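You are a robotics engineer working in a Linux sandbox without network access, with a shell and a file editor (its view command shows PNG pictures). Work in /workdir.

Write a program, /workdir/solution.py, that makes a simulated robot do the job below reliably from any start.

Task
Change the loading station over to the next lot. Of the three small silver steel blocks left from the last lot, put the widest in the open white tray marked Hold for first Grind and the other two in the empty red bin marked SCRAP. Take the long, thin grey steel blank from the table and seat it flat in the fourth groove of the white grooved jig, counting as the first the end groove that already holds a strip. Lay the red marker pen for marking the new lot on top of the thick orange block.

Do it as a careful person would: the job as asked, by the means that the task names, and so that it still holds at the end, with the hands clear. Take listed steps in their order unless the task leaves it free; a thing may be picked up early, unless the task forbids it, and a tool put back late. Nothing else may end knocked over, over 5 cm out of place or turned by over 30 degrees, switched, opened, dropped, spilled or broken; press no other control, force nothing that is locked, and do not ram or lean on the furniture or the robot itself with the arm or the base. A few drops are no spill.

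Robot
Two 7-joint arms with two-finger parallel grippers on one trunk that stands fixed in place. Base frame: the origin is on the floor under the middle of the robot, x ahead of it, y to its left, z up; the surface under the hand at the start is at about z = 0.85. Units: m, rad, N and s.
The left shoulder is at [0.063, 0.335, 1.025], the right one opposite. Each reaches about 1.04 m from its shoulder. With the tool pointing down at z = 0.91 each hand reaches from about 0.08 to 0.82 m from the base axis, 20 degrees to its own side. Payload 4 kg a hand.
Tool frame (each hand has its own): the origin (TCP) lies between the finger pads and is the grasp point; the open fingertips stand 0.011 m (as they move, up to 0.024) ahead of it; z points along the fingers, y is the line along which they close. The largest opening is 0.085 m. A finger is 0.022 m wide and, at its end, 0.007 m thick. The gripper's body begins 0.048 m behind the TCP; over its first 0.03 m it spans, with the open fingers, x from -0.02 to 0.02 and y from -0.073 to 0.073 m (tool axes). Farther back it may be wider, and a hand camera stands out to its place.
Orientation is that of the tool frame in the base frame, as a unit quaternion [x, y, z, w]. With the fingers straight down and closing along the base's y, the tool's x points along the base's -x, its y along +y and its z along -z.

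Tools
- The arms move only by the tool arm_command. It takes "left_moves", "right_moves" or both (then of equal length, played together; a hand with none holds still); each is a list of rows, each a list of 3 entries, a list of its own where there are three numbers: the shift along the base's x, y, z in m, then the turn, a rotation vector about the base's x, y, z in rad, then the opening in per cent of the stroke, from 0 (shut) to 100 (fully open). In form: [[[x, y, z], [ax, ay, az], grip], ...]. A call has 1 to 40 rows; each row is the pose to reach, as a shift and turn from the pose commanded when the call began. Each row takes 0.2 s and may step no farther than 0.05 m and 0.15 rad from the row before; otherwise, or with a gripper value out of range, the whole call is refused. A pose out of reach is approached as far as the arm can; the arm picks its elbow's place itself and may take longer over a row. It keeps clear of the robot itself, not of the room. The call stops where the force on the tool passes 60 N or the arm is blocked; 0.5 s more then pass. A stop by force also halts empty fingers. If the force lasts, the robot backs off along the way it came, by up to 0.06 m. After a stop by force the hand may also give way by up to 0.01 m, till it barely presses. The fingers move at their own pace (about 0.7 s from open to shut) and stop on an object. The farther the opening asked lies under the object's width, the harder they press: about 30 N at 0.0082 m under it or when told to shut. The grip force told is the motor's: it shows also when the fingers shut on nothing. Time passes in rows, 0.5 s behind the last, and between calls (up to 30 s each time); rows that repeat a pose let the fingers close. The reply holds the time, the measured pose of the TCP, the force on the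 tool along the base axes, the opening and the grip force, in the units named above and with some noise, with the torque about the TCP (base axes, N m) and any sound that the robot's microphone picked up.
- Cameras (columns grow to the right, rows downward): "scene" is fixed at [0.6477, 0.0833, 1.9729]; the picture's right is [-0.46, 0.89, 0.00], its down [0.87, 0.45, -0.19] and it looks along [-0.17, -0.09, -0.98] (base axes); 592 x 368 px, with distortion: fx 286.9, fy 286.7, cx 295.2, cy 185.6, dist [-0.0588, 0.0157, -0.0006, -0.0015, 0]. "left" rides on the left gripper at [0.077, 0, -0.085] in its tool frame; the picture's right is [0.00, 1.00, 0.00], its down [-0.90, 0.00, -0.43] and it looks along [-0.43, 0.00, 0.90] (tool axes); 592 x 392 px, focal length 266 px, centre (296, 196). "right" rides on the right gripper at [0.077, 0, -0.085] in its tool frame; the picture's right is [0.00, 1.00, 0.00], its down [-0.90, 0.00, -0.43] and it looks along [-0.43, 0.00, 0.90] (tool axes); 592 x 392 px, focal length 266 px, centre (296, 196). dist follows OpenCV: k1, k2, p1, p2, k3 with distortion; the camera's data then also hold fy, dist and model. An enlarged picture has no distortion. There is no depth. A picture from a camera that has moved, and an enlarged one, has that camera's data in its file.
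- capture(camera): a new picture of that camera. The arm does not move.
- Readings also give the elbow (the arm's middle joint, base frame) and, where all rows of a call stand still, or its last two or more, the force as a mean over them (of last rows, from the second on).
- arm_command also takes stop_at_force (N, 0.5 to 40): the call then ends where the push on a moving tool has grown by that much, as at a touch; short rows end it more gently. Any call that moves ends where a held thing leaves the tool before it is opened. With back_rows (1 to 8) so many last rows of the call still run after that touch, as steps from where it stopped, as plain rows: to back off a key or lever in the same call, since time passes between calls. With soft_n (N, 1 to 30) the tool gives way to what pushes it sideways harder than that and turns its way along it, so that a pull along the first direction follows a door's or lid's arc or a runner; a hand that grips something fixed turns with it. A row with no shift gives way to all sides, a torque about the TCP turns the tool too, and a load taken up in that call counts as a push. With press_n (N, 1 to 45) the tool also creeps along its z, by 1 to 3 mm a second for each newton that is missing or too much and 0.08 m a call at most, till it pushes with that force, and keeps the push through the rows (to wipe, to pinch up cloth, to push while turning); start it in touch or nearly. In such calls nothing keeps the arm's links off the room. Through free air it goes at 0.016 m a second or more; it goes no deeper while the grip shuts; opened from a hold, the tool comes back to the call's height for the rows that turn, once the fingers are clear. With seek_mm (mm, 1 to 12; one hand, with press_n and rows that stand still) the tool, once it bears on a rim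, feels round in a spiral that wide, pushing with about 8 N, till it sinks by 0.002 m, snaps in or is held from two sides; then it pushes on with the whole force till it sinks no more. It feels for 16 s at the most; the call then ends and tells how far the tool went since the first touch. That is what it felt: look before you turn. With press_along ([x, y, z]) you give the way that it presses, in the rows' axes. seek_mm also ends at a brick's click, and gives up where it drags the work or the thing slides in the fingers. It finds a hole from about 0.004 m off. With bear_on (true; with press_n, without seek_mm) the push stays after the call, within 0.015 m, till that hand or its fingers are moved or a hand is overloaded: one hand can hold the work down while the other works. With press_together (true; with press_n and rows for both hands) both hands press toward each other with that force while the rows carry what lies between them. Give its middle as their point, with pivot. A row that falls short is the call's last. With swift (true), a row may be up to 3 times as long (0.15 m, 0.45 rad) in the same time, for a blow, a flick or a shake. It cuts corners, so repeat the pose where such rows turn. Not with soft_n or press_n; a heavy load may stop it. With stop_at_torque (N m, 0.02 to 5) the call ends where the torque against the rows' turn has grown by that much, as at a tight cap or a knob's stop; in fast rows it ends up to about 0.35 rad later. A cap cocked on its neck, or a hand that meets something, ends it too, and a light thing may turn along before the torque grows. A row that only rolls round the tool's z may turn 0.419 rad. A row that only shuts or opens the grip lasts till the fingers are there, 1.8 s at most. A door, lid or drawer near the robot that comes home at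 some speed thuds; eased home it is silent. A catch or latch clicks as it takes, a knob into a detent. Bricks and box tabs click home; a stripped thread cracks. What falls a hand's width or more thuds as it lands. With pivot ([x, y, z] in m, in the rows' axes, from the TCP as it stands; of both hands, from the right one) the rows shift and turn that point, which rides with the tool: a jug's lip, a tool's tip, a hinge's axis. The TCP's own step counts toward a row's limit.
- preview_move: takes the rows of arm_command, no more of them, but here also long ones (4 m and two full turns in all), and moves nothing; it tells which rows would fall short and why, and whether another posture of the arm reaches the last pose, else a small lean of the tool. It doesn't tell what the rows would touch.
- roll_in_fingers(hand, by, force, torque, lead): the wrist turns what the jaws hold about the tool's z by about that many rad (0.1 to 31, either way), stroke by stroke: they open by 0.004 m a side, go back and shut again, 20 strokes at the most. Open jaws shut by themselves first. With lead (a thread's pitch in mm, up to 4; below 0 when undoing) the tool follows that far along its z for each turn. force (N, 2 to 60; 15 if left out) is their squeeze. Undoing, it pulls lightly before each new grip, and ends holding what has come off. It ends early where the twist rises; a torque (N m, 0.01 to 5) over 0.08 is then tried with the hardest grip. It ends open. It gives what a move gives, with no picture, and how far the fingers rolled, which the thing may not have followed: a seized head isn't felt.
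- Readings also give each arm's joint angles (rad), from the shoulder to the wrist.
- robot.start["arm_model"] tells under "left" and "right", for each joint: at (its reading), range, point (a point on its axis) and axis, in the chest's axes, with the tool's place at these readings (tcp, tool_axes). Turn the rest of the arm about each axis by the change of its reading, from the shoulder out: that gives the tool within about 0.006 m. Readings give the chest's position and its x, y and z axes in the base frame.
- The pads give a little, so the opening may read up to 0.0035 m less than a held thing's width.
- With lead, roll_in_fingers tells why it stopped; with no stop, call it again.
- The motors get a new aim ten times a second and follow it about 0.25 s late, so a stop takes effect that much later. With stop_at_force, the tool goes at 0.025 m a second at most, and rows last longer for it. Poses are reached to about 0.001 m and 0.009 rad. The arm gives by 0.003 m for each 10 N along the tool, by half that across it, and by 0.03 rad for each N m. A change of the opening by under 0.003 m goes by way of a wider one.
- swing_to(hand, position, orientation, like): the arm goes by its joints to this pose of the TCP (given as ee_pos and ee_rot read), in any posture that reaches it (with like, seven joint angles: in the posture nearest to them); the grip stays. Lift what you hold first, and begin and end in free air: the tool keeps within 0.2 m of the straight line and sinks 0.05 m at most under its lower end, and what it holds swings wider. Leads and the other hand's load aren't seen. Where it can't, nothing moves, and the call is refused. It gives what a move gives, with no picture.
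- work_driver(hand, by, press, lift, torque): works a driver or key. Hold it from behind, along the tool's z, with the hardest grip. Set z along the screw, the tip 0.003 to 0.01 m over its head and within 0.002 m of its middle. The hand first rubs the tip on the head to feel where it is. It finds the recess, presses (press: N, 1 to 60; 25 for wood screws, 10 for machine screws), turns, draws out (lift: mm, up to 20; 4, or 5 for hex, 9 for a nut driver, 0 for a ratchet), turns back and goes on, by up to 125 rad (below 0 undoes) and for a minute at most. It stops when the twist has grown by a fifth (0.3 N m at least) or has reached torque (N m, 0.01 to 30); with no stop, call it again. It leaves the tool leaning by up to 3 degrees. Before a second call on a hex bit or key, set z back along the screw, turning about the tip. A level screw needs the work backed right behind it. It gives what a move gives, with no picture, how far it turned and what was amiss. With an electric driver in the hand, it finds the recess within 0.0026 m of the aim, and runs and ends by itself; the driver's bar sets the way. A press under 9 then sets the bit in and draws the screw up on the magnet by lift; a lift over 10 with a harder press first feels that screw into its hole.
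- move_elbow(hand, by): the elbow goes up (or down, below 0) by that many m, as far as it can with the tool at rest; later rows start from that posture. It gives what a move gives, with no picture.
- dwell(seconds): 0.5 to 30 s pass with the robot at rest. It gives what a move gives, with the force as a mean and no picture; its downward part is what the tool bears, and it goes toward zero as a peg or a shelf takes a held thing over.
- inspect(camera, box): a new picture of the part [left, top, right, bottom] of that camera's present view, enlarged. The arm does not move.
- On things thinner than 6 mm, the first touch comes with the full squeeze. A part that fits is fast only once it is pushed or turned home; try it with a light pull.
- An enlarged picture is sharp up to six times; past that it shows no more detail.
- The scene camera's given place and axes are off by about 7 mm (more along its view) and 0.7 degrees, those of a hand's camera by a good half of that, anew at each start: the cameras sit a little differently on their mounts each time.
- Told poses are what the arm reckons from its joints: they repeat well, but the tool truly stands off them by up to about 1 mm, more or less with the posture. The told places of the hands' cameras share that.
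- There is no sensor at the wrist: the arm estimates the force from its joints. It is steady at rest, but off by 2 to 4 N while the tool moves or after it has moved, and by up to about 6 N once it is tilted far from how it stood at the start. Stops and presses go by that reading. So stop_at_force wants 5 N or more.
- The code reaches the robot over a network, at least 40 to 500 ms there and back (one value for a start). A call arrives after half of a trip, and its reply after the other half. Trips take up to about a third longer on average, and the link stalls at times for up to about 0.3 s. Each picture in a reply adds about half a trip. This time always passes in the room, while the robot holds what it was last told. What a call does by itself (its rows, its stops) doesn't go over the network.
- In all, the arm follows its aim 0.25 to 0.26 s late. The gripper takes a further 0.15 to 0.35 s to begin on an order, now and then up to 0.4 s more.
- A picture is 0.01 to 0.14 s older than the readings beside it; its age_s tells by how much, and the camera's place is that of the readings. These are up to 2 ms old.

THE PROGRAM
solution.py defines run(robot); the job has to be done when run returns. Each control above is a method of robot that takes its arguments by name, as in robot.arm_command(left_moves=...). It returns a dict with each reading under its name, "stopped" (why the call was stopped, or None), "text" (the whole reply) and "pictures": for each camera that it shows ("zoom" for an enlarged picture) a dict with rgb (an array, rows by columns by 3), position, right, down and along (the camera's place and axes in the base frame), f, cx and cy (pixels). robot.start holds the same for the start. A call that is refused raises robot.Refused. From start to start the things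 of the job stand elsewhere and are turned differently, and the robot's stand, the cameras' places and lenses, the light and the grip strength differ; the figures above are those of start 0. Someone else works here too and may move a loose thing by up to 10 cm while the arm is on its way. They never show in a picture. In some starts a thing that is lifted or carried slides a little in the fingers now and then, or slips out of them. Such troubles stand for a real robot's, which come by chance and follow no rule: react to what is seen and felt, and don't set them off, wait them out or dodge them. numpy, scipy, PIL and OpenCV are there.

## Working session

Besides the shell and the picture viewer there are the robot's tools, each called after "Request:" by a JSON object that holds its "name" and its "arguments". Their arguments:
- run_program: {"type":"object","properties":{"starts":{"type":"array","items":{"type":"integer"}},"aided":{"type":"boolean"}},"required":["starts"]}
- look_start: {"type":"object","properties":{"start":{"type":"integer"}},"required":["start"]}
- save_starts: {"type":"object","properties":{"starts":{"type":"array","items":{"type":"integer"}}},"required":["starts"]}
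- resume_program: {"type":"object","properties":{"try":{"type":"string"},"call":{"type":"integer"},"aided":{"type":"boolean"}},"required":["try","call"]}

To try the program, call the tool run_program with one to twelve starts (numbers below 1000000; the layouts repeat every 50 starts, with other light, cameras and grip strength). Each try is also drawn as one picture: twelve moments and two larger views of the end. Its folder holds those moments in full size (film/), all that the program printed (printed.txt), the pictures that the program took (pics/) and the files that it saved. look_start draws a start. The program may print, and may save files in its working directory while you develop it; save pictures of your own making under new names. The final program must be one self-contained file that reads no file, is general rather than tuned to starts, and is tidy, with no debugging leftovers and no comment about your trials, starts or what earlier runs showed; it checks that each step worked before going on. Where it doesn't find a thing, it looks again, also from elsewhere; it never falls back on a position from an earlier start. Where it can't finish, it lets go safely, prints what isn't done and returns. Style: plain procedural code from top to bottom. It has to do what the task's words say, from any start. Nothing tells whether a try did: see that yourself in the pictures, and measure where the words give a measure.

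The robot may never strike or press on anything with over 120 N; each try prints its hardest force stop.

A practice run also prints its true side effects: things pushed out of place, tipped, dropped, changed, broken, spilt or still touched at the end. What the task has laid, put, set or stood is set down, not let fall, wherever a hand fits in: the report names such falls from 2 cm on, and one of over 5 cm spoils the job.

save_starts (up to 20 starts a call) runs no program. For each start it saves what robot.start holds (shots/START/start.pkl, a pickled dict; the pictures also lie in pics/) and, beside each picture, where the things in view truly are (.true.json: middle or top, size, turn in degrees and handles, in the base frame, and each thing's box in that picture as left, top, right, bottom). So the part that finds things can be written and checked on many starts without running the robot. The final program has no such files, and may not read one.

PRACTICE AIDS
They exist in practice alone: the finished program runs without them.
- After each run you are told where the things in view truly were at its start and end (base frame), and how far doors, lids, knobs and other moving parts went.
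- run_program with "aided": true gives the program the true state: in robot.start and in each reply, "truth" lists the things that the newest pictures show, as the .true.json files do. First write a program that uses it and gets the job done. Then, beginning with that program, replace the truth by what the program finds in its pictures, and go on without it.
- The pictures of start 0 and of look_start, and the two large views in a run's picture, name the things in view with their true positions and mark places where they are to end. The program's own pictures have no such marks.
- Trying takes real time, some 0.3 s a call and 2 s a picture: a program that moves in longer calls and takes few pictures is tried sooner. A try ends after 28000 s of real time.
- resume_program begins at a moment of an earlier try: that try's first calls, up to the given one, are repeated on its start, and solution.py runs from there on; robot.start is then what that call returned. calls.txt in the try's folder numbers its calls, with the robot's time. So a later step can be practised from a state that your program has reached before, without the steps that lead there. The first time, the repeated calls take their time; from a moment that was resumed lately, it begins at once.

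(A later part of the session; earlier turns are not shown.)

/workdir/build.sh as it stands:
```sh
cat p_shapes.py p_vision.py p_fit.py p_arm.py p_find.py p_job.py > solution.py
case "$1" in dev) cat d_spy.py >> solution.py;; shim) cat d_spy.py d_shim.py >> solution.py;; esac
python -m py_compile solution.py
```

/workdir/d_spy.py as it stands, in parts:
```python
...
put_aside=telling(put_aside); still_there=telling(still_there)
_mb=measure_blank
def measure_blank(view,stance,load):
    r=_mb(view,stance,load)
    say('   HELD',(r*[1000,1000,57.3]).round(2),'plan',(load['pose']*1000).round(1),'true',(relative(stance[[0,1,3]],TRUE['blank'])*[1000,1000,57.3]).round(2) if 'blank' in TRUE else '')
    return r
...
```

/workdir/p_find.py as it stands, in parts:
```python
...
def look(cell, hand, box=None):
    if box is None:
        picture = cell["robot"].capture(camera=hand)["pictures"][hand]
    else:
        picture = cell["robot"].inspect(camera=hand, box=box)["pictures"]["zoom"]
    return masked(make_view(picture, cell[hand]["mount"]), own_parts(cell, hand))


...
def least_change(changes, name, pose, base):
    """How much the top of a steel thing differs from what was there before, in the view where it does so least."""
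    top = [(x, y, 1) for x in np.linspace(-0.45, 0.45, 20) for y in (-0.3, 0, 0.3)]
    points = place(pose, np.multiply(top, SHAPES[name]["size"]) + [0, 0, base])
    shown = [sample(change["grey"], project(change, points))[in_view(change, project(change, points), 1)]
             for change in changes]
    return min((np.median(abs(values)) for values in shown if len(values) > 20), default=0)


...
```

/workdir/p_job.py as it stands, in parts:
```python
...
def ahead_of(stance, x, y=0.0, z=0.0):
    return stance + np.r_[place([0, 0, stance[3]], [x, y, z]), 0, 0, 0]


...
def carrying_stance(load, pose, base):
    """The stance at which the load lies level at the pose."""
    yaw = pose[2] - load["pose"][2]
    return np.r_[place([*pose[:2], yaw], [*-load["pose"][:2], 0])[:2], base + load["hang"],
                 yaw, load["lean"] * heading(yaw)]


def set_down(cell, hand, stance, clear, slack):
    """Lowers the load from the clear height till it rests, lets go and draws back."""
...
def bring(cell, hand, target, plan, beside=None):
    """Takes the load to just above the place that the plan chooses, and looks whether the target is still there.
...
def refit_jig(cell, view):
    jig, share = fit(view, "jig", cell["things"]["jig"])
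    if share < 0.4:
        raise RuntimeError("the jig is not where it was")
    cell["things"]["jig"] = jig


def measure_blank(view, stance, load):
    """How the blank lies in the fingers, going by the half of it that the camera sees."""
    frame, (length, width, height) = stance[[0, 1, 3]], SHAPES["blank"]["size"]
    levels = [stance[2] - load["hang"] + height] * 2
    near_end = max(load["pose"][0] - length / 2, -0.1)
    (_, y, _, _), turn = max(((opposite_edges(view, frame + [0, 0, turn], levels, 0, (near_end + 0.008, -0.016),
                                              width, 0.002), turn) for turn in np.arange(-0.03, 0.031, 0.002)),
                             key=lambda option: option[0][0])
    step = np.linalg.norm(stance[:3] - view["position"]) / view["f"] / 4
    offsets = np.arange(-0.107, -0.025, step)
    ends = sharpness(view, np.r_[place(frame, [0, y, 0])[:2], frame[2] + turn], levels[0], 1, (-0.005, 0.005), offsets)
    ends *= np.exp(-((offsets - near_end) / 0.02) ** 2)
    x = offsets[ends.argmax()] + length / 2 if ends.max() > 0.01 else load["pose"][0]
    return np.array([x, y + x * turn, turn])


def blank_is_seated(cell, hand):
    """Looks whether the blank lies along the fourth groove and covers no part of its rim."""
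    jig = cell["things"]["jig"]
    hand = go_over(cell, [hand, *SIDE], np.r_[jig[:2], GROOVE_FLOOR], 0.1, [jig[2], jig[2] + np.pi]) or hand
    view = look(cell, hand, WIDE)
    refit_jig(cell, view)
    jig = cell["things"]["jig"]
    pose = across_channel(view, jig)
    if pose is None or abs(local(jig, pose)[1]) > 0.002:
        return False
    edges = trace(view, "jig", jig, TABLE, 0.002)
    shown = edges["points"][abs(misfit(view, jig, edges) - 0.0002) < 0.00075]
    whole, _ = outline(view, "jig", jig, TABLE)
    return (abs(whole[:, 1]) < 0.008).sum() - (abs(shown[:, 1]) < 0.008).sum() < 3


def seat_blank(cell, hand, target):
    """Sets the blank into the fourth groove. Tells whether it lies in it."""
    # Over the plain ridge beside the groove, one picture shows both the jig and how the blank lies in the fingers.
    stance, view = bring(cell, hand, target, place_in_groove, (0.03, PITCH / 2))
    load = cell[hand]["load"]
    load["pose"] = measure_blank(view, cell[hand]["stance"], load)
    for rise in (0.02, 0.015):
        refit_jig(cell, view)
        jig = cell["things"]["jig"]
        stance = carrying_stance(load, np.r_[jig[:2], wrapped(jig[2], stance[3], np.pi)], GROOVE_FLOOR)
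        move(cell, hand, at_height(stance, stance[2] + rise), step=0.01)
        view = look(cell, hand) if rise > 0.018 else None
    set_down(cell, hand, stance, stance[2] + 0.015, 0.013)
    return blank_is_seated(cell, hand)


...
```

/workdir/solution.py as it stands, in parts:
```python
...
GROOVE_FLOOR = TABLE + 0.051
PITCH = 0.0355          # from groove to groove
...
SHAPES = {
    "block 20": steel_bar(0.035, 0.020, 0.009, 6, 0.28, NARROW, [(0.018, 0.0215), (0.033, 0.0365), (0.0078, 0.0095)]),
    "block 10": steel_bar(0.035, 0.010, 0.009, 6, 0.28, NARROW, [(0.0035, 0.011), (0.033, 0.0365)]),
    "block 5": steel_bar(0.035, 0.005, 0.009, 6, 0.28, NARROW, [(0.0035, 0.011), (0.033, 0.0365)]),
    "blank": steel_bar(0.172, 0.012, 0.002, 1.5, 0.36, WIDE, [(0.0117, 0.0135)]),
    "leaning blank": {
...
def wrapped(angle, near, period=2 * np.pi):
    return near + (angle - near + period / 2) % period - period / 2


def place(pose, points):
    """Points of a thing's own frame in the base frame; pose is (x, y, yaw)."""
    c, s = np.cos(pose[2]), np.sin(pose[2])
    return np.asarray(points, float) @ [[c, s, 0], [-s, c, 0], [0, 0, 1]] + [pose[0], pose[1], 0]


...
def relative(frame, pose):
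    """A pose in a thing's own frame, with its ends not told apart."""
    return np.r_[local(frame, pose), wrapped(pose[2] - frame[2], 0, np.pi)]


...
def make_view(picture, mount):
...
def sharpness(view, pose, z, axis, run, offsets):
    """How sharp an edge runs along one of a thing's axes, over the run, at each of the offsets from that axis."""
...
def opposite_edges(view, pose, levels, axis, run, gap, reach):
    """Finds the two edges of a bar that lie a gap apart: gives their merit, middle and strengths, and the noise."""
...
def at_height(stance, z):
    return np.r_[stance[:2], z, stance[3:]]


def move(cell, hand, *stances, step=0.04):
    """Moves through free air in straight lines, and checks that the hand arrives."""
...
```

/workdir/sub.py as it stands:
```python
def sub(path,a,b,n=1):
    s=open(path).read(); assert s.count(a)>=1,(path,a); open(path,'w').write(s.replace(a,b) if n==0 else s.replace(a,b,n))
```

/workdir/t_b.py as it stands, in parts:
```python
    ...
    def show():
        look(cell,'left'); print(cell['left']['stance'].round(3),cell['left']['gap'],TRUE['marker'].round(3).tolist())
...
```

```bash
cd /workdir; cat p_shapes.py p_arm.py; cat d_tell.py
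```

```text
"""Changes the loading station over to the next lot. Units: m, rad, N."""
from itertools import product

import cv2
import numpy as np
from scipy.ndimage import gaussian_filter1d, maximum_filter1d
from scipy.optimize import least_squares
from scipy.spatial.transform import Rotation

TABLE = 0.85
GROOVE_FLOOR = TABLE + 0.051
PITCH = 0.0355          # from groove to groove
MOUNT_ERROR = np.array([0.003, 0.003, 0.006, 0.005, 0.005, 0.005])


# ---------------------------------------------------------------- what the things look like
# Each thing has its own frame: x along it, z up from what it stands on. The jig's frame lies in
# the middle of the fourth groove from the closed end of the cross channel, with y toward that end.
# A leaning blank is known by its lower end; its frame is the one it would have if it lay flat.

def mirrored(layer, x, y, length, breadth):
    """A part of a shape together with its mirror images."""
    return [(layer, a, b, length, breadth) for a in {x, -x} for b in {y, -y}]


def loop(length, width, z, corner=0.001):
    """The four edges of a level rectangle, anticlockwise, without its corners."""
    x, y = length / 2, width / 2
    return [((-x + corner, -y, z), (x - corner, -y, z)), ((x, -y + corner, z), (x, y - corner, z)),
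            ((x - corner, y, z), (-x + corner, y, z)), ((-x, y - corner, z), (-x, -y + corner, z))]


def steel_bar(length, width, height, step, least, zoom, gaps):
    return {"size": (length, width, height), "cell": 0.001, "step": step, "period": 180, "apart": 0.012,
            "parts": mirrored("side", length / 4, width / 2, length / 2 - 0.004, 0)
            + mirrored("end", length / 2, 0, 0, width - 0.003)
            + mirrored("no side", length / 2 + 0.011, width / 2, 0.004, 0)
            + mirrored("calm", 0, width / 2 + 0.009, length, 0.004)
            + mirrored("plain", length / 4, 0, length / 2, width - 0.003),
            "level": height, "least": least, "sure": 0.48, "gaps": gaps,
            "view turn": 0, "view height": 0.1, "zoom": zoom}


def groove_edges():
    """The upper edges of the jig's grooves and cross channel, with the brighter top on their left."""
    edges = []
    for y in PITCH * np.arange(-4, 4):
        for near, far in ((0.016, 0.085), (-0.085, -0.016)):
            edges += [((far, y - 0.0075), (near, y - 0.0075)), ((near, y + 0.0075), (far, y + 0.0075))]
        edges += [((0.0888, y + 0.005), (0.0888, y - 0.005)), ((-0.0888, y - 0.005), (-0.0888, y + 0.005))]
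        if -4.5 * PITCH < y - PITCH < 0.5 * PITCH:
            edges += [((0.0115, y - 0.011), (0.0115, y - 0.025)), ((-0.0115, y - 0.025), (-0.0115, y - 0.011))]
    return [((*a, 0.056), (*b, 0.056)) for a, b in edges]


NARROW, WIDE = [148, 76, 444, 272], [92, 10, 500, 280]
SHAPES = {
    "block 20": steel_bar(0.035, 0.020, 0.009, 6, 0.28, NARROW, [(0.018, 0.0215), (0.033, 0.0365), (0.0078, 0.0095)]),
    "block 10": steel_bar(0.035, 0.010, 0.009, 6, 0.28, NARROW, [(0.0035, 0.011), (0.033, 0.0365)]),
    "block 5": steel_bar(0.035, 0.005, 0.009, 6, 0.28, NARROW, [(0.0035, 0.011), (0.033, 0.0365)]),
    "blank": steel_bar(0.172, 0.012, 0.002, 1.5, 0.36, WIDE, [(0.0117, 0.0135)]),
    "leaning blank": {
        **steel_bar(0.172, 0.012, 0.002, 3, 0.36, WIDE, [(0.008, 0.0135)]), "period": 360, "apart": 0.04,
        "parts": [("side", x, y, 0.022, 0) for x in (-0.073, -0.049) for y in (-0.006, 0.006)]
        + [("no side", -0.097, y, 0.004, 0) for y in (-0.006, 0.006)]
        + [("end", -0.086, 0, 0, 0.009), ("plain", -0.061, 0, 0.05, 0.009)]},
    "marker": {
        "size": (0.135, 0.018, 0.018), "level": 0.009, "cell": 0.002, "step": 3, "period": 360, "apart": 0.03,
        "parts": [("red", 0.034, 0, 0.016, 0.008), ("red", 0.055, 0, 0.016, 0.008),
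                  ("warm", -0.064, 0, 0.004, 0.008), ("plain", -0.048, 0, 0.02, 0.008),
                  ("plain", 0.004, 0, 0.02, 0.008), ("end", 0.0675, 0, 0, 0.008),
                  ("side", 0.045, 0.009, 0.036, 0), ("side", 0.045, -0.009, 0.036, 0)],
        "edges": loop(0.135, 0.018, 0.009, 0.004), "reach": (0.005, 0.003, 0.002),
        "least": 0.55, "sure": 0.68, "gaps": [(0.014, 0.024)], "view turn": 0, "view height": 0.1, "zoom": WIDE},
    "orange block": {
        "size": (0.198, 0.079, 0.05), "level": 0.05, "cell": 0.003, "step": 3, "period": 180, "apart": 0.05,
        "parts": mirrored("orange", 0.05, 0.02, 0.09, 0.034)
        + mirrored("side", 0.05, 0.0395, 0.09, 0) + mirrored("end", 0.099, 0, 0, 0.07),
        "corners": [(x, y, z) for x in (-0.099, 0.099) for y in (-0.0395, 0.0395) for z in (0, 0.05)],
        "above": 0, "layer": "warm", "sign": 1, "reach": (0.02, 0.008, 0.003),
        "least": 0.5, "sure": 0.6, "view turn": np.pi / 2, "view height": 0.11, "zoom": None},
    "bin": {
        "size": (0.302, 0.102, 0.115), "level": 0.115, "cell": 0.004, "step": 4, "period": 360, "apart": 0.05,
        "parts": [("red", x, y, 0.075, 0.04) for x in (-0.06, 0.02, 0.105) for y in (-0.025, 0.025)]
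        + [("side", x, y, 0.11, 0) for x in (-0.035, 0.085) for y in (-0.05, 0.05)],
        "corners": [(x, y, z) for y in (-0.051, 0.051)
                    for x, z in ((0.151, 0), (0.151, 0.115), (-0.098, 0.115), (-0.151, 0.062), (-0.13, 0))],
        "above": 0.05, "layer": "red", "sign": 1, "reach": (0.04, 0.025, 0.01, 0.004),
        "least": 0.5, "sure": 0.6, "view turn": np.pi / 2, "view height": 0.06, "zoom": None},
    "tray": {
        "size": (0.26, 0.174, 0.052), "level": 0.052, "cell": 0.0025, "step": 2, "period": 180, "apart": 0.05,
        "parts": mirrored("side rim", 0.06, 0.0848, 0.11, 0) + mirrored("end rim", 0.1275, 0.04, 0, 0.07)
        + mirrored("plain", 0.06, 0, 0.11, 0.15) + [("calm", 0, 0, 0.16, 0.08)],
        "edges": loop(0.26, 0.174, 0.052, 0.012) + [(b, a) for a, b in loop(0.251, 0.165, 0.052, 0.008)],
        "sign": 1, "reach": (0.006, 0.003, 0.002),
        "least": 0.55, "sure": 0.68, "view turn": np.pi / 2, "view height": 0.11, "zoom": None},
    "jig": {
        "size": (0.198, 0.345, 0.056), "level": 0.056, "cell": 0.0025, "step": 2, "period": 360, "apart": 0.02,
        "parts": [("warm", 0, y, 0.016, 0.01) for y in (-0.155, -0.145, -0.1, -0.05, 0.034, 0.042, 0.05)]
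        + [("plain", 0, y, 0.016, 0.005) for y in (0.072, 0.079, 0.086)] + mirrored("plain", 0.06, 0, 0.05, 0.24)
        + mirrored("plain", 0.024, 0.04, 0.006, 0.08) + [("plain", x, -0.12, 0.006, 0.06) for x in (-0.024, 0.024)],
        "edges": groove_edges(), "sign": 1, "reach": (0.006, 0.003, 0.0015, 0.001),
        "least": 0.6, "sure": 0.75, "view turn": 0, "view height": 0.11, "zoom": None},
}
BLOCKS = ("block 20", "block 10", "block 5")
STEEL = BLOCKS + ("blank", "leaning blank")
LARGE = ("jig", "orange block", "bin", "tray")




# ---------------------------------------------------------------- the arms
# A stance is (x, y, z, yaw, tilt toward x, tilt toward y) of the point between the fingertips.
# At yaw 0 the fingers close along y and the camera is on the robot's side.

SIDE = {"right": -1, "left": 1}
TIP = 0.024             # from the TCP to the ends of the fingers
WRIST = 0.334           # from the wrist to the ends of the fingers
REACH = 0.723           # from the shoulder to the wrist
STROKE = 0.085
OVER_THINGS = TABLE + 0.145
FLIP = Rotation.from_euler("y", np.pi)


def heading(angle):
    return np.array([np.cos(angle), np.sin(angle)])


def hand_turn(stances):
    """The turn of the hand's frame: x away from the camera, z up the fingers."""
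    stances = np.asarray(stances)
    return (Rotation.from_rotvec(stances[..., [5, 4, 4]] * [1, -1, 0])
            * Rotation.from_rotvec(stances[..., 3:4] * [0, 0, 1]))


def shoulder(hand):
    return np.array([0.063, SIDE[hand] * 0.335, 1.025])


def outward(hand, point):
    return unit(point[:2] - shoulder(hand)[:2])


def wrist_of(hand, stance):
    """The wrist's place from the shoulder, and the yaw at which the last joint is in the middle of its range."""
    wrist = stance[:3] + hand_turn(stance).apply([0, 0, WRIST]) - shoulder(hand)
    return wrist, np.arctan2(wrist[1], wrist[0]) + SIDE[hand] * np.pi


def note_reply(cell, reply):
    """Keeps the latest readings, with each hand's stance and the gap between its fingers."""
    cell["reply"] = reply
    for hand in SIDE:
        turn = Rotation.from_quat(reply[hand + "_ee_rot"])
        down = turn.apply([0, 0, 1])
        tilt = down[:2] / np.sinc(np.arccos(-down[2].clip(-1)) / np.pi)
        stance = np.r_[reply[hand + "_ee_pos"] + TIP * down, 0, tilt]
        stance[3] = wrapped((hand_turn(stance).inv() * turn * FLIP).as_rotvec()[2],
                            wrist_of(hand, stance)[1] - SIDE[hand] * reply[hand + "_joint angles"][6])
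        cell[hand].update(stance=stance, gap=reply[hand + "_finger_gap"])


def grip_order(cell, hand):
    return float(np.clip(100 * cell[hand]["opening"] / STROKE, 0, 100))


def play(cell, hand, stances, **options):
    """One call of the arm, with a row for each stance. Tells why it stopped, if it did."""
    start = cell["reply"][hand + "_ee_pos"]
    back = Rotation.from_quat(cell["reply"][hand + "_ee_rot"]).inv()
    rows = [[(stance[:3] + hand_turn(stance).apply([0, 0, TIP]) - start).tolist(),
             (hand_turn(stance) * FLIP * back).as_rotvec().tolist(), grip_order(cell, hand)] for stance in stances]
    note_reply(cell, cell["robot"].arm_command(**{hand + "_moves": rows}, **options))
    check_hold(cell, hand)
    return cell["reply"]["stopped"]


def check_hold(cell, hand):
    load = cell[hand]["load"]
    if load and cell[hand]["gap"] < load["least gap"]:
        cell[hand]["load"] = None
        cell["last seen"] = cell[hand]["stance"][:2]
        raise RuntimeError("it slipped out of the fingers")


def set_fingers(cell, hand, opening):
    cell[hand]["opening"] = opening
    rows = [[[0, 0, 0], [0, 0, 0], grip_order(cell, hand)]] * 2
    note_reply(cell, cell["robot"].arm_command(**{hand + "_moves": rows}))


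def path_through(corners, step):
    """Stances along straight lines from just after the first corner to the last."""
    path = []
    for start, change in zip(corners, np.diff(corners, axis=0)):
        count = int(max(np.linalg.norm(change[:3]) / step, np.linalg.norm(change[3:]) / 0.125) + 0.98)
        path += [start + change * (k + 1) / count for k in range(count)]
    return path or corners[-1:]


def at_height(stance, z):
    return np.r_[stance[:2], z, stance[3:]]


def move(cell, hand, *stances, step=0.04):
    """Moves through free air in straight lines, and checks that the hand arrives."""
    path = path_through([cell[hand]["stance"], *stances], step)
    for first in range(0, len(path), 40):
        stopped = play(cell, hand, path[first:first + 40])
        miss = abs(cell[hand]["stance"] - path[:first + 40][-1])
        if stopped or miss[:3].max() > 0.006 or miss[3:].max() > 0.05:
            if not stopped:
                cell[hand]["short of"].append(stances[-1])
            raise RuntimeError(f"the {hand} hand did not get through: {stopped or 'out of reach'}")


def lower(cell, hand, stance, step):
    """Feels its way down to the stance. Tells whether it touched something on the way."""
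    path = path_through([cell[hand]["stance"], stance], step)
    return any(play(cell, hand, path[first:first + 40], stop_at_force=6) for first in range(0, len(path), 40))


# ---------------------------------------------------------------- room for the hands

# What is fixed round the jig's first place, in its frame: x from and to, y from and to, height.
FURNITURE = [(0.16, 0.8, -0.33, -0.195, 0.19), (0.21, 0.8, 0.11, 0.285, 0.19), (0.21, 0.8, 0.59, 0.76, 0.19),
             (0.28, 0.8, -0.09, 0.0, 0.15), (0.08, 0.26, -0.9, -0.285, 0.09), (-0.21, 0.08, -0.7, -0.25, 0.015)]


def box_of(pose, x, y, half_length, half_width, height):
    return np.r_[place(pose, [x, y, 0])[:2], pose[2]], half_length, half_width, TABLE + height


def solids(name, pose):
    """A thing as boxes: (pose, half length, half width, top)."""
    length, width, height = SHAPES[name]["size"]
    if name == "jig":
        return [box_of(pose, 0, -0.0195, 0.099, 0.1525, height)]
    if name in ("bin", "tray"):
        return [wall for side in (-1, 1) for wall in (
            box_of(pose, 0, side * (width / 2 - 0.003), length / 2, 0.003, height),
            box_of(pose, side * (length / 2 - 0.003), 0, 0.003, width / 2, height))]
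    return [box_of(pose, 0, 0, length / 2, width / 2, height)]


def boxes(cell, leave_out=()):
    """All that is known to stand on the table."""
    fixed = [box_of(cell["station"], (x0 + x1) / 2, (y0 + y1) / 2, (x1 - x0) / 2, (y1 - y0) / 2, height)
             for x0, x1, y0, y1, height in FURNITURE]
    return fixed + [box for name, pose in cell["things"].items() if name not in leave_out
                    for box in solids(name, pose)]


def hand_points(gap, load=None):
    """Points on the outside of a gripper and its load, in the hand's frame."""
    finger, knuckle = gap / 2 + 0.0075, 0.062 + 0.13 * gap
    slices = [(-0.011, 0.011, finger, 0), (-0.011, 0.011, finger, 0.034), (-0.02, 0.02, finger + 0.018, 0.044),
              (-0.02, 0.02, (finger + 0.018 + knuckle) / 2, 0.062), (-0.02, 0.02, knuckle, 0.085),
              (-0.095, -0.066, 0.016, 0.108), (-0.038, 0.038, 0.04, 0.125), (-0.07, 0.04, 0.046, 0.168)]
    points = []
    for x0, x1, y, z in slices:
        for along in np.linspace(0, 1, int(max(x1 - x0, 2 * y) / 0.008) + 2):
            points += [(x0 + along * (x1 - x0), side, z) for side in (-y, y)]
            points += [(end, y * (2 * along - 1), z) for end in (x0, x1)]
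    return np.vstack([points, load_points(load)]) if load else np.array(points)


def load_points(load, grow=0.0, height=0.0):
    """Points along the sides of a load, in the hand's frame."""
    along = np.linspace(-0.5, 0.5, 15) * (load["extent"] + 2 * grow) + load["pose"][0]
    return Rotation.from_euler("y", load["lean"]).apply(
        [(x, side * (load["span"] / 2 + grow), height - load["hang"]) for x in along for side in (-1, 1)])


def clearance(stances, points, obstacles):
    """For each stance, the least distance from the gripper's points to the boxes."""
    stances = np.array(stances)
    points = points @ hand_turn(stances).as_matrix().transpose(0, 2, 1) + stances[:, None, :3]
    least = np.full(len(stances), 1.0)
    for pose, length, width, top in obstacles:
        outside = np.dstack([abs(local(pose, points)) - [length, width], points[..., 2] - top])
        distance = np.linalg.norm(np.maximum(outside, 0), axis=2) + np.minimum(outside.max(2), 0)
        least = np.minimum(least, distance.min(1))
    return least


def within_reach(hand, stance):
    """The stance with its yaw in the wrist's range, or None if the arm cannot take it and rise from it."""
    wrist, middle = wrist_of(hand, stance)
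    lifted = wrist + [0, 0, max(OVER_THINGS - stance[2], 0)]
    yaw = wrapped(stance[3], middle)
    if np.linalg.norm(wrist) > 0.26 and np.linalg.norm(lifted) < REACH - 0.003 and abs(yaw - middle) < np.radians(166):
        return np.r_[stance[:3], yaw, stance[4:]]
    return None


def best_stance(cell, hand, options, points, least, leave_out=()):
    """Of (stance, cost) options, a cheap one in reach that leaves much room; None if none leaves the least."""
    options = [(within_reach(hand, stance), cost) for stance, cost in options]
    options = [(stance, cost) for stance, cost in options if stance is not None]
    if not options:
        return None
    stances, costs = np.array([stance for stance, _ in options]), np.array([cost for _, cost in options], float)
    room = clearance(stances, points, boxes(cell, leave_out))
    costs += 0.0005 * abs(stances[:, 3] - cell[hand]["stance"][3]) - np.minimum(room, 0.02) + (room < least)
    for failed in cell[hand]["short of"]:
        costs += 0.1 * (abs(stances - failed) < [0.05, 0.05, 0.2, 0.2, 0.1, 0.1]).all(1)
    return stances[costs.argmin()] if room[costs.argmin()] >= least else None


def raised(hand, stance, z):
    """The stance taken up to the height, and drawn in toward the shoulder as far as the arm then needs."""
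    stance = at_height(stance, max(stance[2], z))
    wrist, _ = wrist_of(hand, stance)
    excess = np.linalg.norm(wrist[:2]) - np.sqrt(REACH ** 2 - wrist[2] ** 2)
    return stance - np.r_[max(excess, 0) * unit(wrist[:2]), 0, 0, 0, 0]


def travel(cell, hand, stance):
    """Goes up, round the shoulder at the lowest height that clears everything, and down to the stance."""
    start, obstacles, centre = cell[hand]["stance"], boxes(cell), shoulder(hand)[:2]
    points = hand_points(max(cell[hand]["gap"], cell[hand]["opening"]), cell[hand]["load"])
    radius, middle, routes = np.linalg.norm([start[:2], stance[:2]] - centre, axis=1).mean(), (start + stance) / 2, []
    for z in np.arange(TABLE + 0.035, TABLE + 0.25, 0.01):
        for distance in (radius, min(radius, 0.45)) if z > OVER_THINGS else (radius,):
            middle[:2] = centre + distance * outward(hand, middle)
            corners = [raised(hand, corner, height) for corner, height in (
                (start, min(z, OVER_THINGS)), (start, z), (middle, z), (stance, z), (stance, min(z, OVER_THINGS)))]
            room = clearance(corners + path_through(corners, 0.015), points, obstacles).min()
            routes.append((round(min(room, 0.018), 3), corners))
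        if max(room for room, _ in routes) >= 0.018:
            break
    move(cell, hand, *max(routes, key=lambda route: route[0])[1], stance)


def straighten(cell, hand, most):
    """Where the elbow has wandered farther round than the most, swings the arm back upright, high in free air."""
    side, away = SIDE[hand], outward(hand, cell[hand]["stance"])
    for bearing in (float(np.clip(side * np.arctan2(away[1], away[0]), -0.4, 0.8)), 0.8, 0.0):
        if abs(cell["reply"][hand + "_joint angles"][2]) <= most:
            return
        point = shoulder(hand)[:2] + 0.38 * heading(side * bearing)
        travel(cell, hand, np.r_[point, TABLE + 0.25, side * (bearing + np.pi), 0, 0])
        try:
            note_reply(cell, cell["robot"].swing_to(hand=hand, position=cell["reply"][hand + "_ee_pos"],
                                                    orientation=cell["reply"][hand + "_ee_rot"],
                                                    like=[-bearing, 0.2, 0, 1.4, 0, 1.55, 0]))
        except cell["robot"].Refused:
            continue
        check_hold(cell, hand)


def park(cell, hand):
    """Takes the hand out to its own side."""
    side = SIDE[hand]
    straighten(cell, hand, 1.2)
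    stance = np.array([0.38, side * 0.65, 1.06, side * np.clip(side * cell[hand]["stance"][3], 1.5, 5), 0, 0])
    if abs(cell[hand]["stance"] - stance)[:3].max() > 0.02:
        travel(cell, hand, stance)


def use(cell, hand):
    """Makes way for this hand, and gets it ready."""
    park(cell, "left" if hand == "right" else "right")
    if not cell[hand]["load"]:
        straighten(cell, hand, 2.0)

_ds=do_step
def do_step(cell,names,*a):
    r=_ds(cell,names,*a); say('   STEP',names,'TROUBLE '+r if r else 'done'); return r
_take=take
def take(cell,hands,name,pose,surface):
    t=TRUE.get(name.replace('leaning ',''))
    say('   TAKE',name,surface,pose.round(3),'true',None if t is None else t.round(3)); return _take(cell,hands,name,pose,surface)
```

```bash
cd /workdir; mkdir -p old/v9; cp p_*.py d_spy.py old/v9/; cat > e1.py <<'EOF'
from sub import sub
sub('p_find.py','np.median(abs(values)) for values in shown','abs(values).mean() for values in shown')
s=open('p_job.py').read()
a=s.index('def measure_blank'); b=s.index('def blank_is_seated')
s=s[:a]+'''def measure_blank(sights, load):
    """How the blank lies in the fingers, going by the half of it that some pairs of view and stance show."""
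    length, width, height = SHAPES["blank"]["size"]
    sights = [(view, stance[[0, 1, 3]], stance[2] - load["hang"] + height) for view, stance in sights]
    (view, frame, top), near_end = sights[0], max(load["pose"][0] - length / 2, -0.1)
    (_, y, _, _), turn = max(((opposite_edges(view, frame + [0, 0, turn], (top, top), 0, (near_end + 0.008, -0.016),
                                              width, 0.002), turn) for turn in np.arange(-0.03, 0.031, 0.002)),
                             key=lambda option: option[0][0])
    # The blank's end crosses both its margins in every view; a mark on it or an edge below it does not.
    offsets = np.arange(-0.107, -0.025, 0.00012)
    ends = [sharpness(view, np.r_[place(frame, [0, y, 0])[:2], frame[2] + turn], top, 1, margin, offsets)
            for view, frame, top in sights for margin in ((-0.0052, -0.0028), (0.0028, 0.0052))]
    ends = np.prod(np.abs(ends), axis=0) ** (1 / len(ends)) * np.exp(-((offsets - near_end) / 0.02) ** 2)
    x = offsets[ends.argmax()] + length / 2 if ends.max() > 0.005 else load["pose"][0]
    return np.array([x, y + x * turn, turn])


'''+s[b:]
a=s.index('    load = cell[hand]["load"]\n    load["pose"] = measure_blank'); b=s.index('    set_down(cell, hand, stance, stance[2] + 0.015, 0.013)')
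s=s[:a]+'''    load, sights = cell[hand]["load"], []
    for rise in (0.02, 0.015):
        sights.append((look(cell, hand) if sights else view, cell[hand]["stance"]))
        refit_jig(cell, sights[-1][0])
        jig, held = cell["things"]["jig"], {**load, "pose": measure_blank(sights, load)}
        stance = carrying_stance(held, np.r_[jig[:2], wrapped(jig[2], stance[3], np.pi)], GROOVE_FLOOR)
        move(cell, hand, at_height(stance, stance[2] + rise), step=0.01)
    load["pose"] = held["pose"]
'''+s[b:]
open('p_job.py','w').write(s)
sub('d_spy.py','''def measure_blank(view,stance,load):
    r=_mb(view,stance,load)''','''def measure_blank(sights,load):
    r=_mb(sights,load); stance=sights[-1][1]''')
EOF
python e1.py; ./build.sh; awk 'length>120' p_*.py
cat > t29.py <<'EOF'
import pickle,numpy as np,solution as S
from solution import *
np.set_printoptions(linewidth=250,suppress=True,precision=1)
C=pickle.load(open('held.pkl','rb'))
peak=[]
_prod=np.prod
for r,i,l,l2 in C:
    if l2 is None: continue
    load=l['hand']['load']
    sights=[(make_view(k['pic'],k['hand']['mount']),k['hand']['stance']) for k in (l,l2)]
    true=relative(l['hand']['stance'][[0,1,3]],l['true']['blank'])
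    out=[]
    for n in (1,2):
        got={}
        def prod(a,axis=0):
            got['e']=_prod(a,axis=axis)**(1/len(a)); return _prod(a,axis=axis)
        np.prod=prod
        m=measure_blank(sights[:n],load)
        np.prod=_prod
        off=np.arange(-0.107,-0.025,0.00012)
        e=got['e']*np.exp(-((off-max(load['pose'][0]-.086,-.1))/.02)**2)
        far=abs(off+.086-true[0]-.0008)>.004
        out+=[(m-true)*[1000,1000,57.3],round(e.max(),4),round(e[far].max(),4)]
    print(r[-14:],round(load['pose'][0]*1000),round(true[0]*1000),*out)
EOF
python t29.py
```

```text
028_start3 3 1 [-0.1 -0.9 -0.6] 0.0826 0.0057 [ 0.6 -0.9 -0.6] 0.0753 0.0131
028_start4 3 4 [ 1.3 -2.5 -0.5] 0.0792 0.0023 [ 1.5 -2.5 -0.5] 0.1007 0.0108
028_start7 3 3 [-0.7  0.1  1. ] 0.0459 0.0052 [0.1 0.2 1. ] 0.0643 0.0141
028_start8 3 2 [2.2 0.8 1.4] 0.0672 0.0032 [2.2 0.8 1.4] 0.091 0.011
028_start9 3 3 [ 0.2 -0.4 -0.6] 0.0348 0.0028 [ 0.3 -0.4 -0.6] 0.0414 0.0068
029_start11 3 2 [ 0.9 -1.6 -1. ] 0.0657 0.0064 [ 1.  -1.6 -1. ] 0.0789 0.0153
029_start12 3 3 [ 0.2 -0.9 -0.8] 0.1036 0.003 [ 0.3 -0.9 -0.8] 0.1232 0.0135
029_start12 6 2 [ 0.4 -0.5 -0.8] 0.0958 0.032 [ 0.4 -0.5 -0.8] 0.0835 0.0095
029_start13 3 3 [ 1.2 -2.  -0.1] 0.0441 0.0039 [ 1.1 -2.  -0.1] 0.0471 0.0185
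029_start14 3 4 [-1.3  0.1  1.1] 0.0685 0.0038 [-1.4  0.1  1.1] 0.068 0.0098
029_start15 3 3 [ 2.7 -0.3  0.9] 0.0345 0.0038 [ 3.5 -0.3  0.9] 0.052 0.0153
030_start10 -17 -18 [ 2.3  0.4 -0.3] 0.0843 0.002 [ 1.3  0.4 -0.3] 0.0661 0.0012
031_start16 3 5 [-0.9  0.3  0.2] 0.0729 0.0094 [-1.   0.3  0.2] 0.1087 0.0157
031_start17 3 3 [ 0.2  0.7 -0.2] 0.0209 0.0036 [ 1.3  0.7 -0.2] 0.0282 0.0086
031_start18 3 1 [ 2. -1. -1.] 0.0447 0.0032 [ 2. -1. -1.] 0.0818 0.0149
031_start20 3 3 [0.3 0.8 1.1] 0.0301 0.0017 [0.4 0.8 1.1] 0.0194 0.0061
031_start5 3 3 [ 0.7 -0.3 -0.5] 0.0294 0.0012 [ 0.7 -0.3 -0.5] 0.018 0.0048
032_start19 3 3 [ 1.2 -1.2 -0.9] 0.0413 0.0023 [ 1.2 -1.2 -0.9] 0.0693 0.0105
032_start21 3 4 [ 1.1 -0.5 -0.7] 0.1005 0.0046 [ 1.2 -0.5 -0.7] 0.1193 0.0169
032_start22 3 4 [ 0.3 -0.3  0.5] 0.0164 0.0035 [ 0.1 -0.3  0.5] 0.0377 0.0112
032_start23 -17 -16 [ 0.8  0.1 -0.7] 0.1273 0.0022 [ 0.7  0.1 -0.7] 0.146 0.0065
039_start25 23 21 [1.9 0.2 0.3] 0.0679 0.0181 [1.9 0.2 0.3] 0.1412 0.0083
039_start26 3 2 [ 0.6 -0.9 -0.4] 0.2049 0.0049 [ 0.6 -0.9 -0.4] 0.2278 0.0106
039_start27 3 2 [ 2.   1.7 -0.3] 0.0626 0.0031 [ 1.1  1.7 -0.3] 0.0613 0.0128
041_start19 3 2 [ 1.4 -1.3  0.3] 0.114 0.0029 [ 1.2 -1.3  0.3] 0.1496 0.0098
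041_start2 3 4 [ 1.1 -0.8  0.7] 0.0234 0.0035 [ 1.2 -0.8  0.7] 0.0434 0.0189
041_start28 3 3 [ 1.2  0.1 -0.1] 0.0616 0.002 [ 1.2  0.1 -0.1] 0.0661 0.009
041_start29 3 3 [-23.9  -0.6  -0.6] 0.0545 0.0545 [ 0.6 -0.9 -0.6] 0.0526 0.0227
041_start30 3 3 [-1.5 -1.6 -1.8] 0.0444 0.0077 [-1.3 -1.6 -1.8] 0.0332 0.0061
041_start31 3 2 [ 1.2 -2.  -0.3] 0.0915 0.0256 [ 0.9 -2.  -0.3] 0.0543 0.0078
041_start32 3 4 [ 0.4 -2.2 -0.7] 0.0443 0.0064 [ 0.4 -2.2 -0.7] 0.0851 0.0091
041_start33 3 2 [ 0.8 -0.7 -0.3] 0.0687 0.0053 [ 0.7 -0.7 -0.3] 0.0966 0.0131
041_start5 3 2 [ 1.5  1.  -0.5] 0.0509 0.012 [ 2.4  1.  -0.5] 0.0356 0.0088
042_start30 3 3 [-1.1 -1.  -0.8] 0.0439 0.0035 [-0.9 -1.  -0.8] 0.0357 0.0045
042_start34 3 2 [ 0.5 -0.8 -0.2] 0.0618 0.0042 [-0.4 -0.8 -0.2] 0.0676 0.0165
042_start35 3 3 [ 0.9 -0.4  0. ] 0.1354 0.0068 [ 0.8 -0.4  0. ] 0.1304 0.0155
042_start36 -17 -18 [ 2.   1.3 -0.5] 0.0616 0.0018 [ 1.8  1.2 -0.5] 0.0596 0.0022
042_start37 3 3 [-0.3 -0.3  0.8] 0.0972 0.0027 [-0.3 -0.3  0.8] 0.0937 0.0067
042_start38 23 25 [-0.7  0.9  0.7] 0.0379 0.0122 [0.6 1.  0.7] 0.0757 0.0122
042_start39 3 5 [ 0.3 -0.   0.2] 0.0881 0.0024 [ 0.  -0.   0.2] 0.1015 0.0112
043_start35 3 2 [-0.  -0.2 -0.2] 0.0296 0.0062 [ 0.6 -0.2 -0.2] 0.0373 0.0186
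043_start38 3 2 [0.2 0.5 1.3] 0.0633 0.0036 [1.1 0.6 1.3] 0.0791 0.0124
043_start85 3 2 [ 1.7 -0.4 -0.7] 0.0381 0.0027 [ 1.6 -0.4 -0.7] 0.0591 0.0106
043_start88 3 3 [ 1.8  0.3 -0.5] 0.0573 0.0078 [ 1.6  0.3 -0.5] 0.0715 0.0159
044_start35 3 2 [-0.4 -1.1  0.4] 0.0308 0.0051 [ 0.7 -1.2  0.4] 0.0418 0.0134
044_start38 3 3 [ 0.9 -0.5 -0.8] 0.0646 0.0037 [ 0.9 -0.5 -0.8] 0.0983 0.0089
044_start53 3 3 [-0.2  1.2  0.9] 0.0435 0.003 [-0.4  1.2  0.9] 0.0281 0.0105
044_start85 3 3 [ 1.8  0.1 -0.8] 0.0535 0.0029 [ 1.8  0.1 -0.8] 0.0801 0.0119
045_start101 3 3 [ 2.  -2.1 -0.9] 0.0877 0.0048 [ 2.  -2.1 -0.9] 0.1123 0.0156
045_start107 3 3 [ 1.3 -1.2  0.6] 0.0458 0.0035 [ 1.2 -1.2  0.6] 0.0436 0.0106
045_start113 3 4 [-0.4  1.2  1.2] 0.0747 0.0305 [-0.5  1.2  1.2] 0.0926 0.0151
045_start119 3 3 [-23.    0.6   0.3] 0.0106 0.0106 [3.2 0.6 0.3] 0.0289 0.0071
```

```bash
cd /workdir; cat > e2.py <<'EOF'
from sub import sub
s=open('p_job.py').read()
a=s.index('def measure_blank'); b=s.index('def blank_is_seated')
s=s[:a]+'''def blank_across(view, stance, load):
    """The blank's pose in the fingers, with its shift across them and its turn measured on its sides."""
    (length, width, height), x = SHAPES["blank"]["size"], load["pose"][0]
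    levels, run = [stance[2] - load["hang"] + height] * 2, (max(x - length / 2, -0.1) + 0.008, -0.016)
    (_, y, _, _), turn = max(((opposite_edges(view, stance[[0, 1, 3]] + [0, 0, turn], levels, 0, run, width, 0.002),
                               turn) for turn in np.arange(-0.03, 0.031, 0.002)), key=lambda option: option[0][0])
    return np.array([x, y + x * turn, turn])


def blank_along(sights, load):
    """The same with its shift along itself measured on its near end, from several pairs of view and stance."""
    (length, _, height), (x, y, turn) = SHAPES["blank"]["size"], load["pose"]
    offsets = np.arange(-0.107, -0.025, 0.00012)
    # The end crosses both margins of the blank in every view; a mark on it or an edge below it does not.
    ends = [sharpness(view, ahead_of(stance, 0, y - x * turn)[[0, 1, 3]] + [0, 0, turn],
                      stance[2] - load["hang"] + height, 1, margin, offsets)
            for view, stance in sights for margin in ((-0.0052, -0.0028), (0.0028, 0.0052))]
    ends = np.prod(np.abs(ends), axis=0) ** (1 / len(ends))
    ends *= np.exp(-((offsets - max(x - length / 2, -0.1)) / 0.02) ** 2)
    shift = offsets[ends.argmax()] + length / 2 - x if ends.max() > 0.005 else 0
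    return load["pose"] + [shift, shift * turn, 0]


def over_groove(cell, hand, view, rise):
    """Lines the blank up above the fourth groove as the view shows it. Gives the stance that seats it."""
    refit_jig(cell, view)
    jig, yaw = cell["things"]["jig"], cell[hand]["stance"][3]
    stance = carrying_stance(cell[hand]["load"], np.r_[jig[:2], wrapped(jig[2], yaw, np.pi)], GROOVE_FLOOR)
    move(cell, hand, at_height(stance, stance[2] + rise), step=0.01)
    return stance


'''+s[b:]
a=s.index('    stance, view = bring(cell, hand, target, place_in_groove'); b=s.index('    set_down(cell, hand, stance, stance[2] + 0.015, 0.013)')
s=s[:a]+'''    _, view = bring(cell, hand, target, place_in_groove, (0.03, PITCH / 2))
    load, beside = cell[hand]["load"], cell[hand]["stance"]
    load["pose"] = blank_across(view, beside, load)
    over_groove(cell, hand, view, 0.02)
    closer = look(cell, hand)
    load["pose"] = blank_along([(view, beside), (closer, cell[hand]["stance"])], load)
    stance = over_groove(cell, hand, closer, 0.015)
'''+s[b:]
open('p_job.py','w').write(s)
sub('d_spy.py','_mb=measure_blank','_mb=blank_along')
sub('d_spy.py','def measure_blank(sights,load):','def blank_along(sights,load):')
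EOF
python e2.py; ./build.sh; awk 'length>120' p_*.py; grep -n "measure_blank" *.py | grep -v "^t\|^e"
cat > t29.py <<'EOF'
import pickle,numpy as np
from solution import *
np.set_printoptions(linewidth=250,suppress=True,precision=1)
C=pickle.load(open('held.pkl','rb')); E=[]
for r,i,l,l2 in C:
    if l2 is None: continue
    load=dict(l['hand']['load'])
    sights=[(make_view(k['pic'],k['hand']['mount']),k['hand']['stance']) for k in (l,l2)]
    true=relative(l['hand']['stance'][[0,1,3]],l['true']['blank'])
    load['pose']=blank_across(*sights[0],load)
    E.append((blank_along(sights,load)-true)*[1000,1000,57.3])
E=np.array(E); print(E.T); print(E.mean(0),E.std(0))
EOF
python t29.py; ./build.sh dev; cat d_tell.py >> solution.py
```

```text
[[ 0.6  1.5  0.1  2.2  0.3  1.   0.3  0.4  1.1 -1.4  3.5  1.3 -1.   1.3  2.   0.4  0.7  1.2  1.2  0.1  0.7  1.9  0.6  1.1  1.2  1.2  1.2  0.6 -1.3  0.9  0.4  0.7  2.4 -0.9 -0.4  0.8  1.8 -0.3  0.6  0.   0.6  1.1  1.6  1.6  0.7  0.9 -0.4  1.8  2.
   1.2 -0.5  3.2]
 [-0.9 -2.5  0.2  0.8 -0.4 -1.6 -0.9 -0.5 -2.   0.1 -0.3  0.4  0.3  0.7 -1.   0.8 -0.3 -1.2 -0.5 -0.3  0.1  0.2 -0.9  1.7 -1.3 -0.8  0.1 -0.9 -1.6 -2.  -2.2 -0.7  1.  -1.  -0.8 -0.4  1.2 -0.3  1.  -0.  -0.2  0.6 -0.4  0.3 -1.2 -0.5  1.2  0.1 -2.1
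  -1.2  1.2  0.6]
 [-0.6 -0.5  1.   1.4 -0.6 -1.  -0.8 -0.8 -0.1  1.1  0.9 -0.3  0.2 -0.2 -1.   1.1 -0.5 -0.9 -0.7  0.5 -0.7  0.3 -0.4 -0.3  0.3  0.7 -0.1 -0.6 -1.8 -0.3 -0.7 -0.3 -0.5 -0.8 -0.2  0.  -0.5  0.8  0.7  0.2 -0.2  1.3 -0.7 -0.5  0.4 -0.8  0.9 -0.8 -0.9
   0.6  1.2  0.3]]
[ 0.8 -0.4 -0.1] [1.  1.  0.7]
```

Request:
{"name": "run_program", "arguments": {"starts": [119,29,123,138], "aided": true}}

```text
start 119: the program ran to its end; ended at 325 s after 132 calls; force stops 0; side effects: none; picture: runs/046_start119/film.png
truly, at the start (base frame, m): gauge block middle [0.328, -0.125, 0.854], turned 166.0 degrees; scrap bin middle [0.66, -0.311, 0.907], turned 0.0 degrees; gauge block middle [0.303, -0.226, 0.854], turned -5.0 degrees; gauge block middle [0.601, 0.09, 0.854], turned -138.0 degrees; parts tray middle [0.774, 0.182, 0.876], turned -90.0 degrees; steel blank middle [0.276, 0.049, 0.851], turned -75.0 degrees; fourth jig groove top [0.486, -0.236, 0.9], turned -90.0 degrees; marker pen middle [0.435, 0.147, 0.859], turned 84.0 degrees; stop block middle [0.509, -0.059, 0.875], turned -90.0 degrees; ground strip middle [0.486, -0.13, 0.902], turned 0.0 degrees; loading jig middle [0.486, -0.256, 0.878], turned -90.0 degrees
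truly, at the end (base frame, m): scrap bin middle [0.66, -0.311, 0.907], turned 0.0 degrees; gauge block middle [0.659, -0.312, 0.858], turned -180.0 degrees; gauge block middle [0.776, 0.183, 0.858], turned 1.0 degrees; parts tray middle [0.774, 0.182, 0.876], turned -90.0 degrees; steel blank middle [0.486, -0.236, 0.902], turned -1.0 degrees; fourth jig groove top [0.486, -0.236, 0.9], turned -90.0 degrees; marker pen middle [0.506, -0.052, 0.909], turned 0.0 degrees; stop block middle [0.509, -0.059, 0.875], turned -90.0 degrees; plastic guide middle [0.42, -0.645, 0.86], turned -92.0 degrees; plastic spacer middle [0.406, -0.584, 0.862], turned -95.0 degrees; plastic spacer middle [0.416, -0.592, 0.86], turned -91.0 degrees; plastic spacer middle [0.407, -0.584, 0.86], turned -91.0 degrees; plastic spacer middle [0.415, -0.577, 0.86], turned -91.0 degrees; acrylic frame middle [0.418, -0.712, 0.854], turned -92.0 degrees; plastic spacer middle [0.418, -0.569, 0.862], turned -95.0 degrees; plastic spacer middle [0.41, -0.569, 0.86], turned -91.0 degrees
truly, parts that move: line two start button slides from 0 (shut) to 4 (open) mm: -0 at the start, -0 to -0 on the way, -0 at the end; line two direction switch turns from -45 (shut) to 45 (open) degrees: 0 at the start, 0 to 0 on the way, 0 at the end; line one start button slides from 0 (shut) to 4 (open) mm: -0 at the start, -0 to -0 on the way, -0 at the end

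start 29: the program ran to its end; ended at 362 s after 145 calls; force stops 0; side effects: none; picture: runs/046_start29/film.png
truly, at the start (base frame, m): gauge block middle [0.28, -0.188, 0.854], turned -174.0 degrees; scrap bin middle [0.66, -0.311, 0.907], turned 0.0 degrees; gauge block middle [0.277, -0.316, 0.854], turned -127.0 degrees; gauge block middle [0.529, 0.166, 0.854], turned 59.0 degrees; parts tray middle [0.734, 0.184, 0.876], turned 13.0 degrees; steel blank middle [0.302, -0.04, 0.851], turned -131.0 degrees; fourth jig groove top [0.486, -0.236, 0.9], turned -90.0 degrees; marker pen middle [0.42, 0.114, 0.859], turned 58.0 degrees; stop block middle [0.509, -0.059, 0.875], turned -90.0 degrees; loading jig middle [0.486, -0.255, 0.878], turned -90.0 degrees; ground strip middle [0.486, -0.129, 0.902], turned 0.0 degrees; plastic guide middle [0.42, -0.543, 0.86], turned -91.0 degrees; plastic spacer middle [0.408, -0.561, 0.86], turned -91.0 degrees; plastic spacer middle [0.418, -0.569, 0.862], turned -94.0 degrees
truly, at the end (base frame, m): gauge block middle [0.66, -0.312, 0.858], turned 0.0 degrees; scrap bin middle [0.66, -0.311, 0.907], turned 0.0 degrees; gauge block middle [0.659, -0.352, 0.858], turned 180.0 degrees; gauge block middle [0.695, 0.174, 0.858], turned 103.0 degrees; parts tray middle [0.734, 0.184, 0.876], turned 13.0 degrees; steel blank middle [0.487, -0.237, 0.902], turned -180.0 degrees; fourth jig groove top [0.486, -0.236, 0.9], turned -90.0 degrees; marker pen middle [0.513, -0.052, 0.909], turned 0.0 degrees; stop block middle [0.509, -0.059, 0.875], turned -90.0 degrees; plastic guide middle [0.42, -0.645, 0.86], turned -92.0 degrees; plastic spacer middle [0.406, -0.584, 0.862], turned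 -94.0 degrees; plastic spacer middle [0.416, -0.592, 0.86], turned -91.0 degrees; plastic spacer middle [0.407, -0.584, 0.86], turned -91.0 degrees; plastic spacer middle [0.415, -0.577, 0.86], turned -91.0 degrees; plastic spacer middle [0.418, -0.569, 0.862], turned -94.0 degrees; acrylic frame middle [0.418, -0.712, 0.854], turned -92.0 degrees
truly, parts that move: line two start button slides from 0 (shut) to 4 (open) mm: -0 at the start, -0 to -0 on the way, -0 at the end; line two direction switch turns from -45 (shut) to 45 (open) degrees: 0 at the start, 0 to 0 on the way, 0 at the end

start 123: the program ran to its end; ended at 436 s after 184 calls; force stops 0; side effects: none; picture: runs/046_start123/film.png
truly, at the start (base frame, m): gauge block middle [0.287, -0.204, 0.854], turned -30.0 degrees; scrap bin middle [0.66, -0.311, 0.907], turned 0.0 degrees; gauge block middle [0.317, -0.364, 0.854], turned 128.0 degrees; gauge block middle [0.596, 0.108, 0.854], turned -42.0 degrees; parts tray middle [0.74, 0.183, 0.876], turned -96.0 degrees; steel blank middle [0.431, 0.025, 0.851], turned 179.0 degrees; fourth jig groove top [0.486, -0.236, 0.9], turned -90.0 degrees; marker pen middle [0.333, 0.099, 0.859], turned -179.0 degrees; stop block middle [0.509, -0.059, 0.875], turned -90.0 degrees; ground strip middle [0.486, -0.13, 0.902], turned 0.0 degrees; loading jig middle [0.486, -0.256, 0.878], turned -90.0 degrees
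truly, at the end (base frame, m): gauge block middle [0.661, -0.353, 0.858], turned -180.0 degrees; scrap bin middle [0.66, -0.311, 0.907], turned 0.0 degrees; gauge block middle [0.659, -0.312, 0.858], turned 1.0 degrees; gauge block middle [0.712, 0.228, 0.858], turned -6.0 degrees; parts tray middle [0.74, 0.183, 0.876], turned -96.0 degrees; steel blank middle [0.487, -0.236, 0.902], turned -179.0 degrees; fourth jig groove top [0.486, -0.236, 0.9], turned -90.0 degrees; marker pen middle [0.508, -0.051, 0.909], turned -179.0 degrees; stop block middle [0.509, -0.06, 0.875], turned -89.0 degrees; plastic guide middle [0.42, -0.645, 0.86], turned -92.0 degrees; plastic spacer middle [0.406, -0.584, 0.862], turned -95.0 degrees; plastic spacer middle [0.416, -0.592, 0.86], turned -91.0 degrees; plastic spacer middle [0.407, -0.584, 0.86], turned -91.0 degrees; plastic spacer middle [0.415, -0.577, 0.86], turned -91.0 degrees; acrylic frame middle [0.418, -0.712, 0.854], turned -92.0 degrees; plastic spacer middle [0.418, -0.569, 0.862], turned -95.0 degrees
truly, parts that move: line two start button slides from 0 (shut) to 4 (open) mm: -0 at the start, -0 to -0 on the way, -0 at the end; line two direction switch turns from -45 (shut) to 45 (open) degrees: 0 at the start, 0 to 0 on the way, 0 at the end

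start 138: the program ran to its end; ended at 305 s after 142 calls; force stops 0; side effects: none; picture: runs/046_start138/film.png
truly, at the start (base frame, m): gauge block middle [0.403, -0.178, 0.854], turned 20.0 degrees; scrap bin middle [0.71, -0.211, 0.907], turned 0.0 degrees; gauge block middle [0.415, -0.24, 0.854], turned 107.0 degrees; gauge block middle [0.608, 0.267, 0.854], turned -122.0 degrees; parts tray middle [0.824, 0.282, 0.876], turned -90.0 degrees; steel blank middle [0.538, 0.127, 0.851], turned -174.0 degrees; fourth jig groove top [0.536, -0.136, 0.9], turned -90.0 degrees; marker pen middle [0.414, 0.213, 0.859], turned 155.0 degrees; stop block middle [0.559, 0.041, 0.875], turned -90.0 degrees; ground strip middle [0.536, -0.03, 0.902], turned 0.0 degrees; loading jig middle [0.536, -0.156, 0.878], turned -90.0 degrees
truly, at the end (base frame, m): gauge block middle [0.725, -0.21, 0.858], turned 0.0 degrees; scrap bin middle [0.71, -0.211, 0.907], turned 0.0 degrees; gauge block middle [0.714, -0.171, 0.858], turned 95.0 degrees; gauge block middle [0.823, 0.281, 0.858], turned -1.0 degrees; parts tray middle [0.824, 0.282, 0.876], turned -90.0 degrees; steel blank middle [0.536, -0.136, 0.902], turned -180.0 degrees; fourth jig groove top [0.536, -0.136, 0.9], turned -90.0 degrees; marker pen middle [0.559, 0.049, 0.909], turned -180.0 degrees; stop block middle [0.559, 0.039, 0.875], turned -89.0 degrees; acrylic frame middle [0.468, -0.612, 0.854], turned -92.0 degrees; microfibre cloth middle [0.491, 0.619, 0.853], its own corners [[0.317, 0.78, 0.853], [0.332, 0.456, 0.854], [0.655, 0.465, 0.853], [0.64, 0.788, 0.855]], 100% lying open; plastic guide middle [0.47, -0.545, 0.86], turned -92.0 degrees; plastic spacer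 middle [0.466, -0.492, 0.86], turned -91.0 degrees; plastic spacer middle [0.456, -0.484, 0.862], turned -95.0 degrees; plastic spacer middle [0.457, -0.484, 0.86], turned -91.0 degrees; plastic spacer middle [0.465, -0.477, 0.86], turned -91.0 degrees
truly, parts that move: line two start button slides from 0 (shut) to 4 (open) mm: -0 at the start, -0 to -0 on the way, -0 at the end; line two direction switch turns from -45 (shut) to 45 (open) degrees: 0 at the start, 0 to 0 on the way, 0 at the end
```

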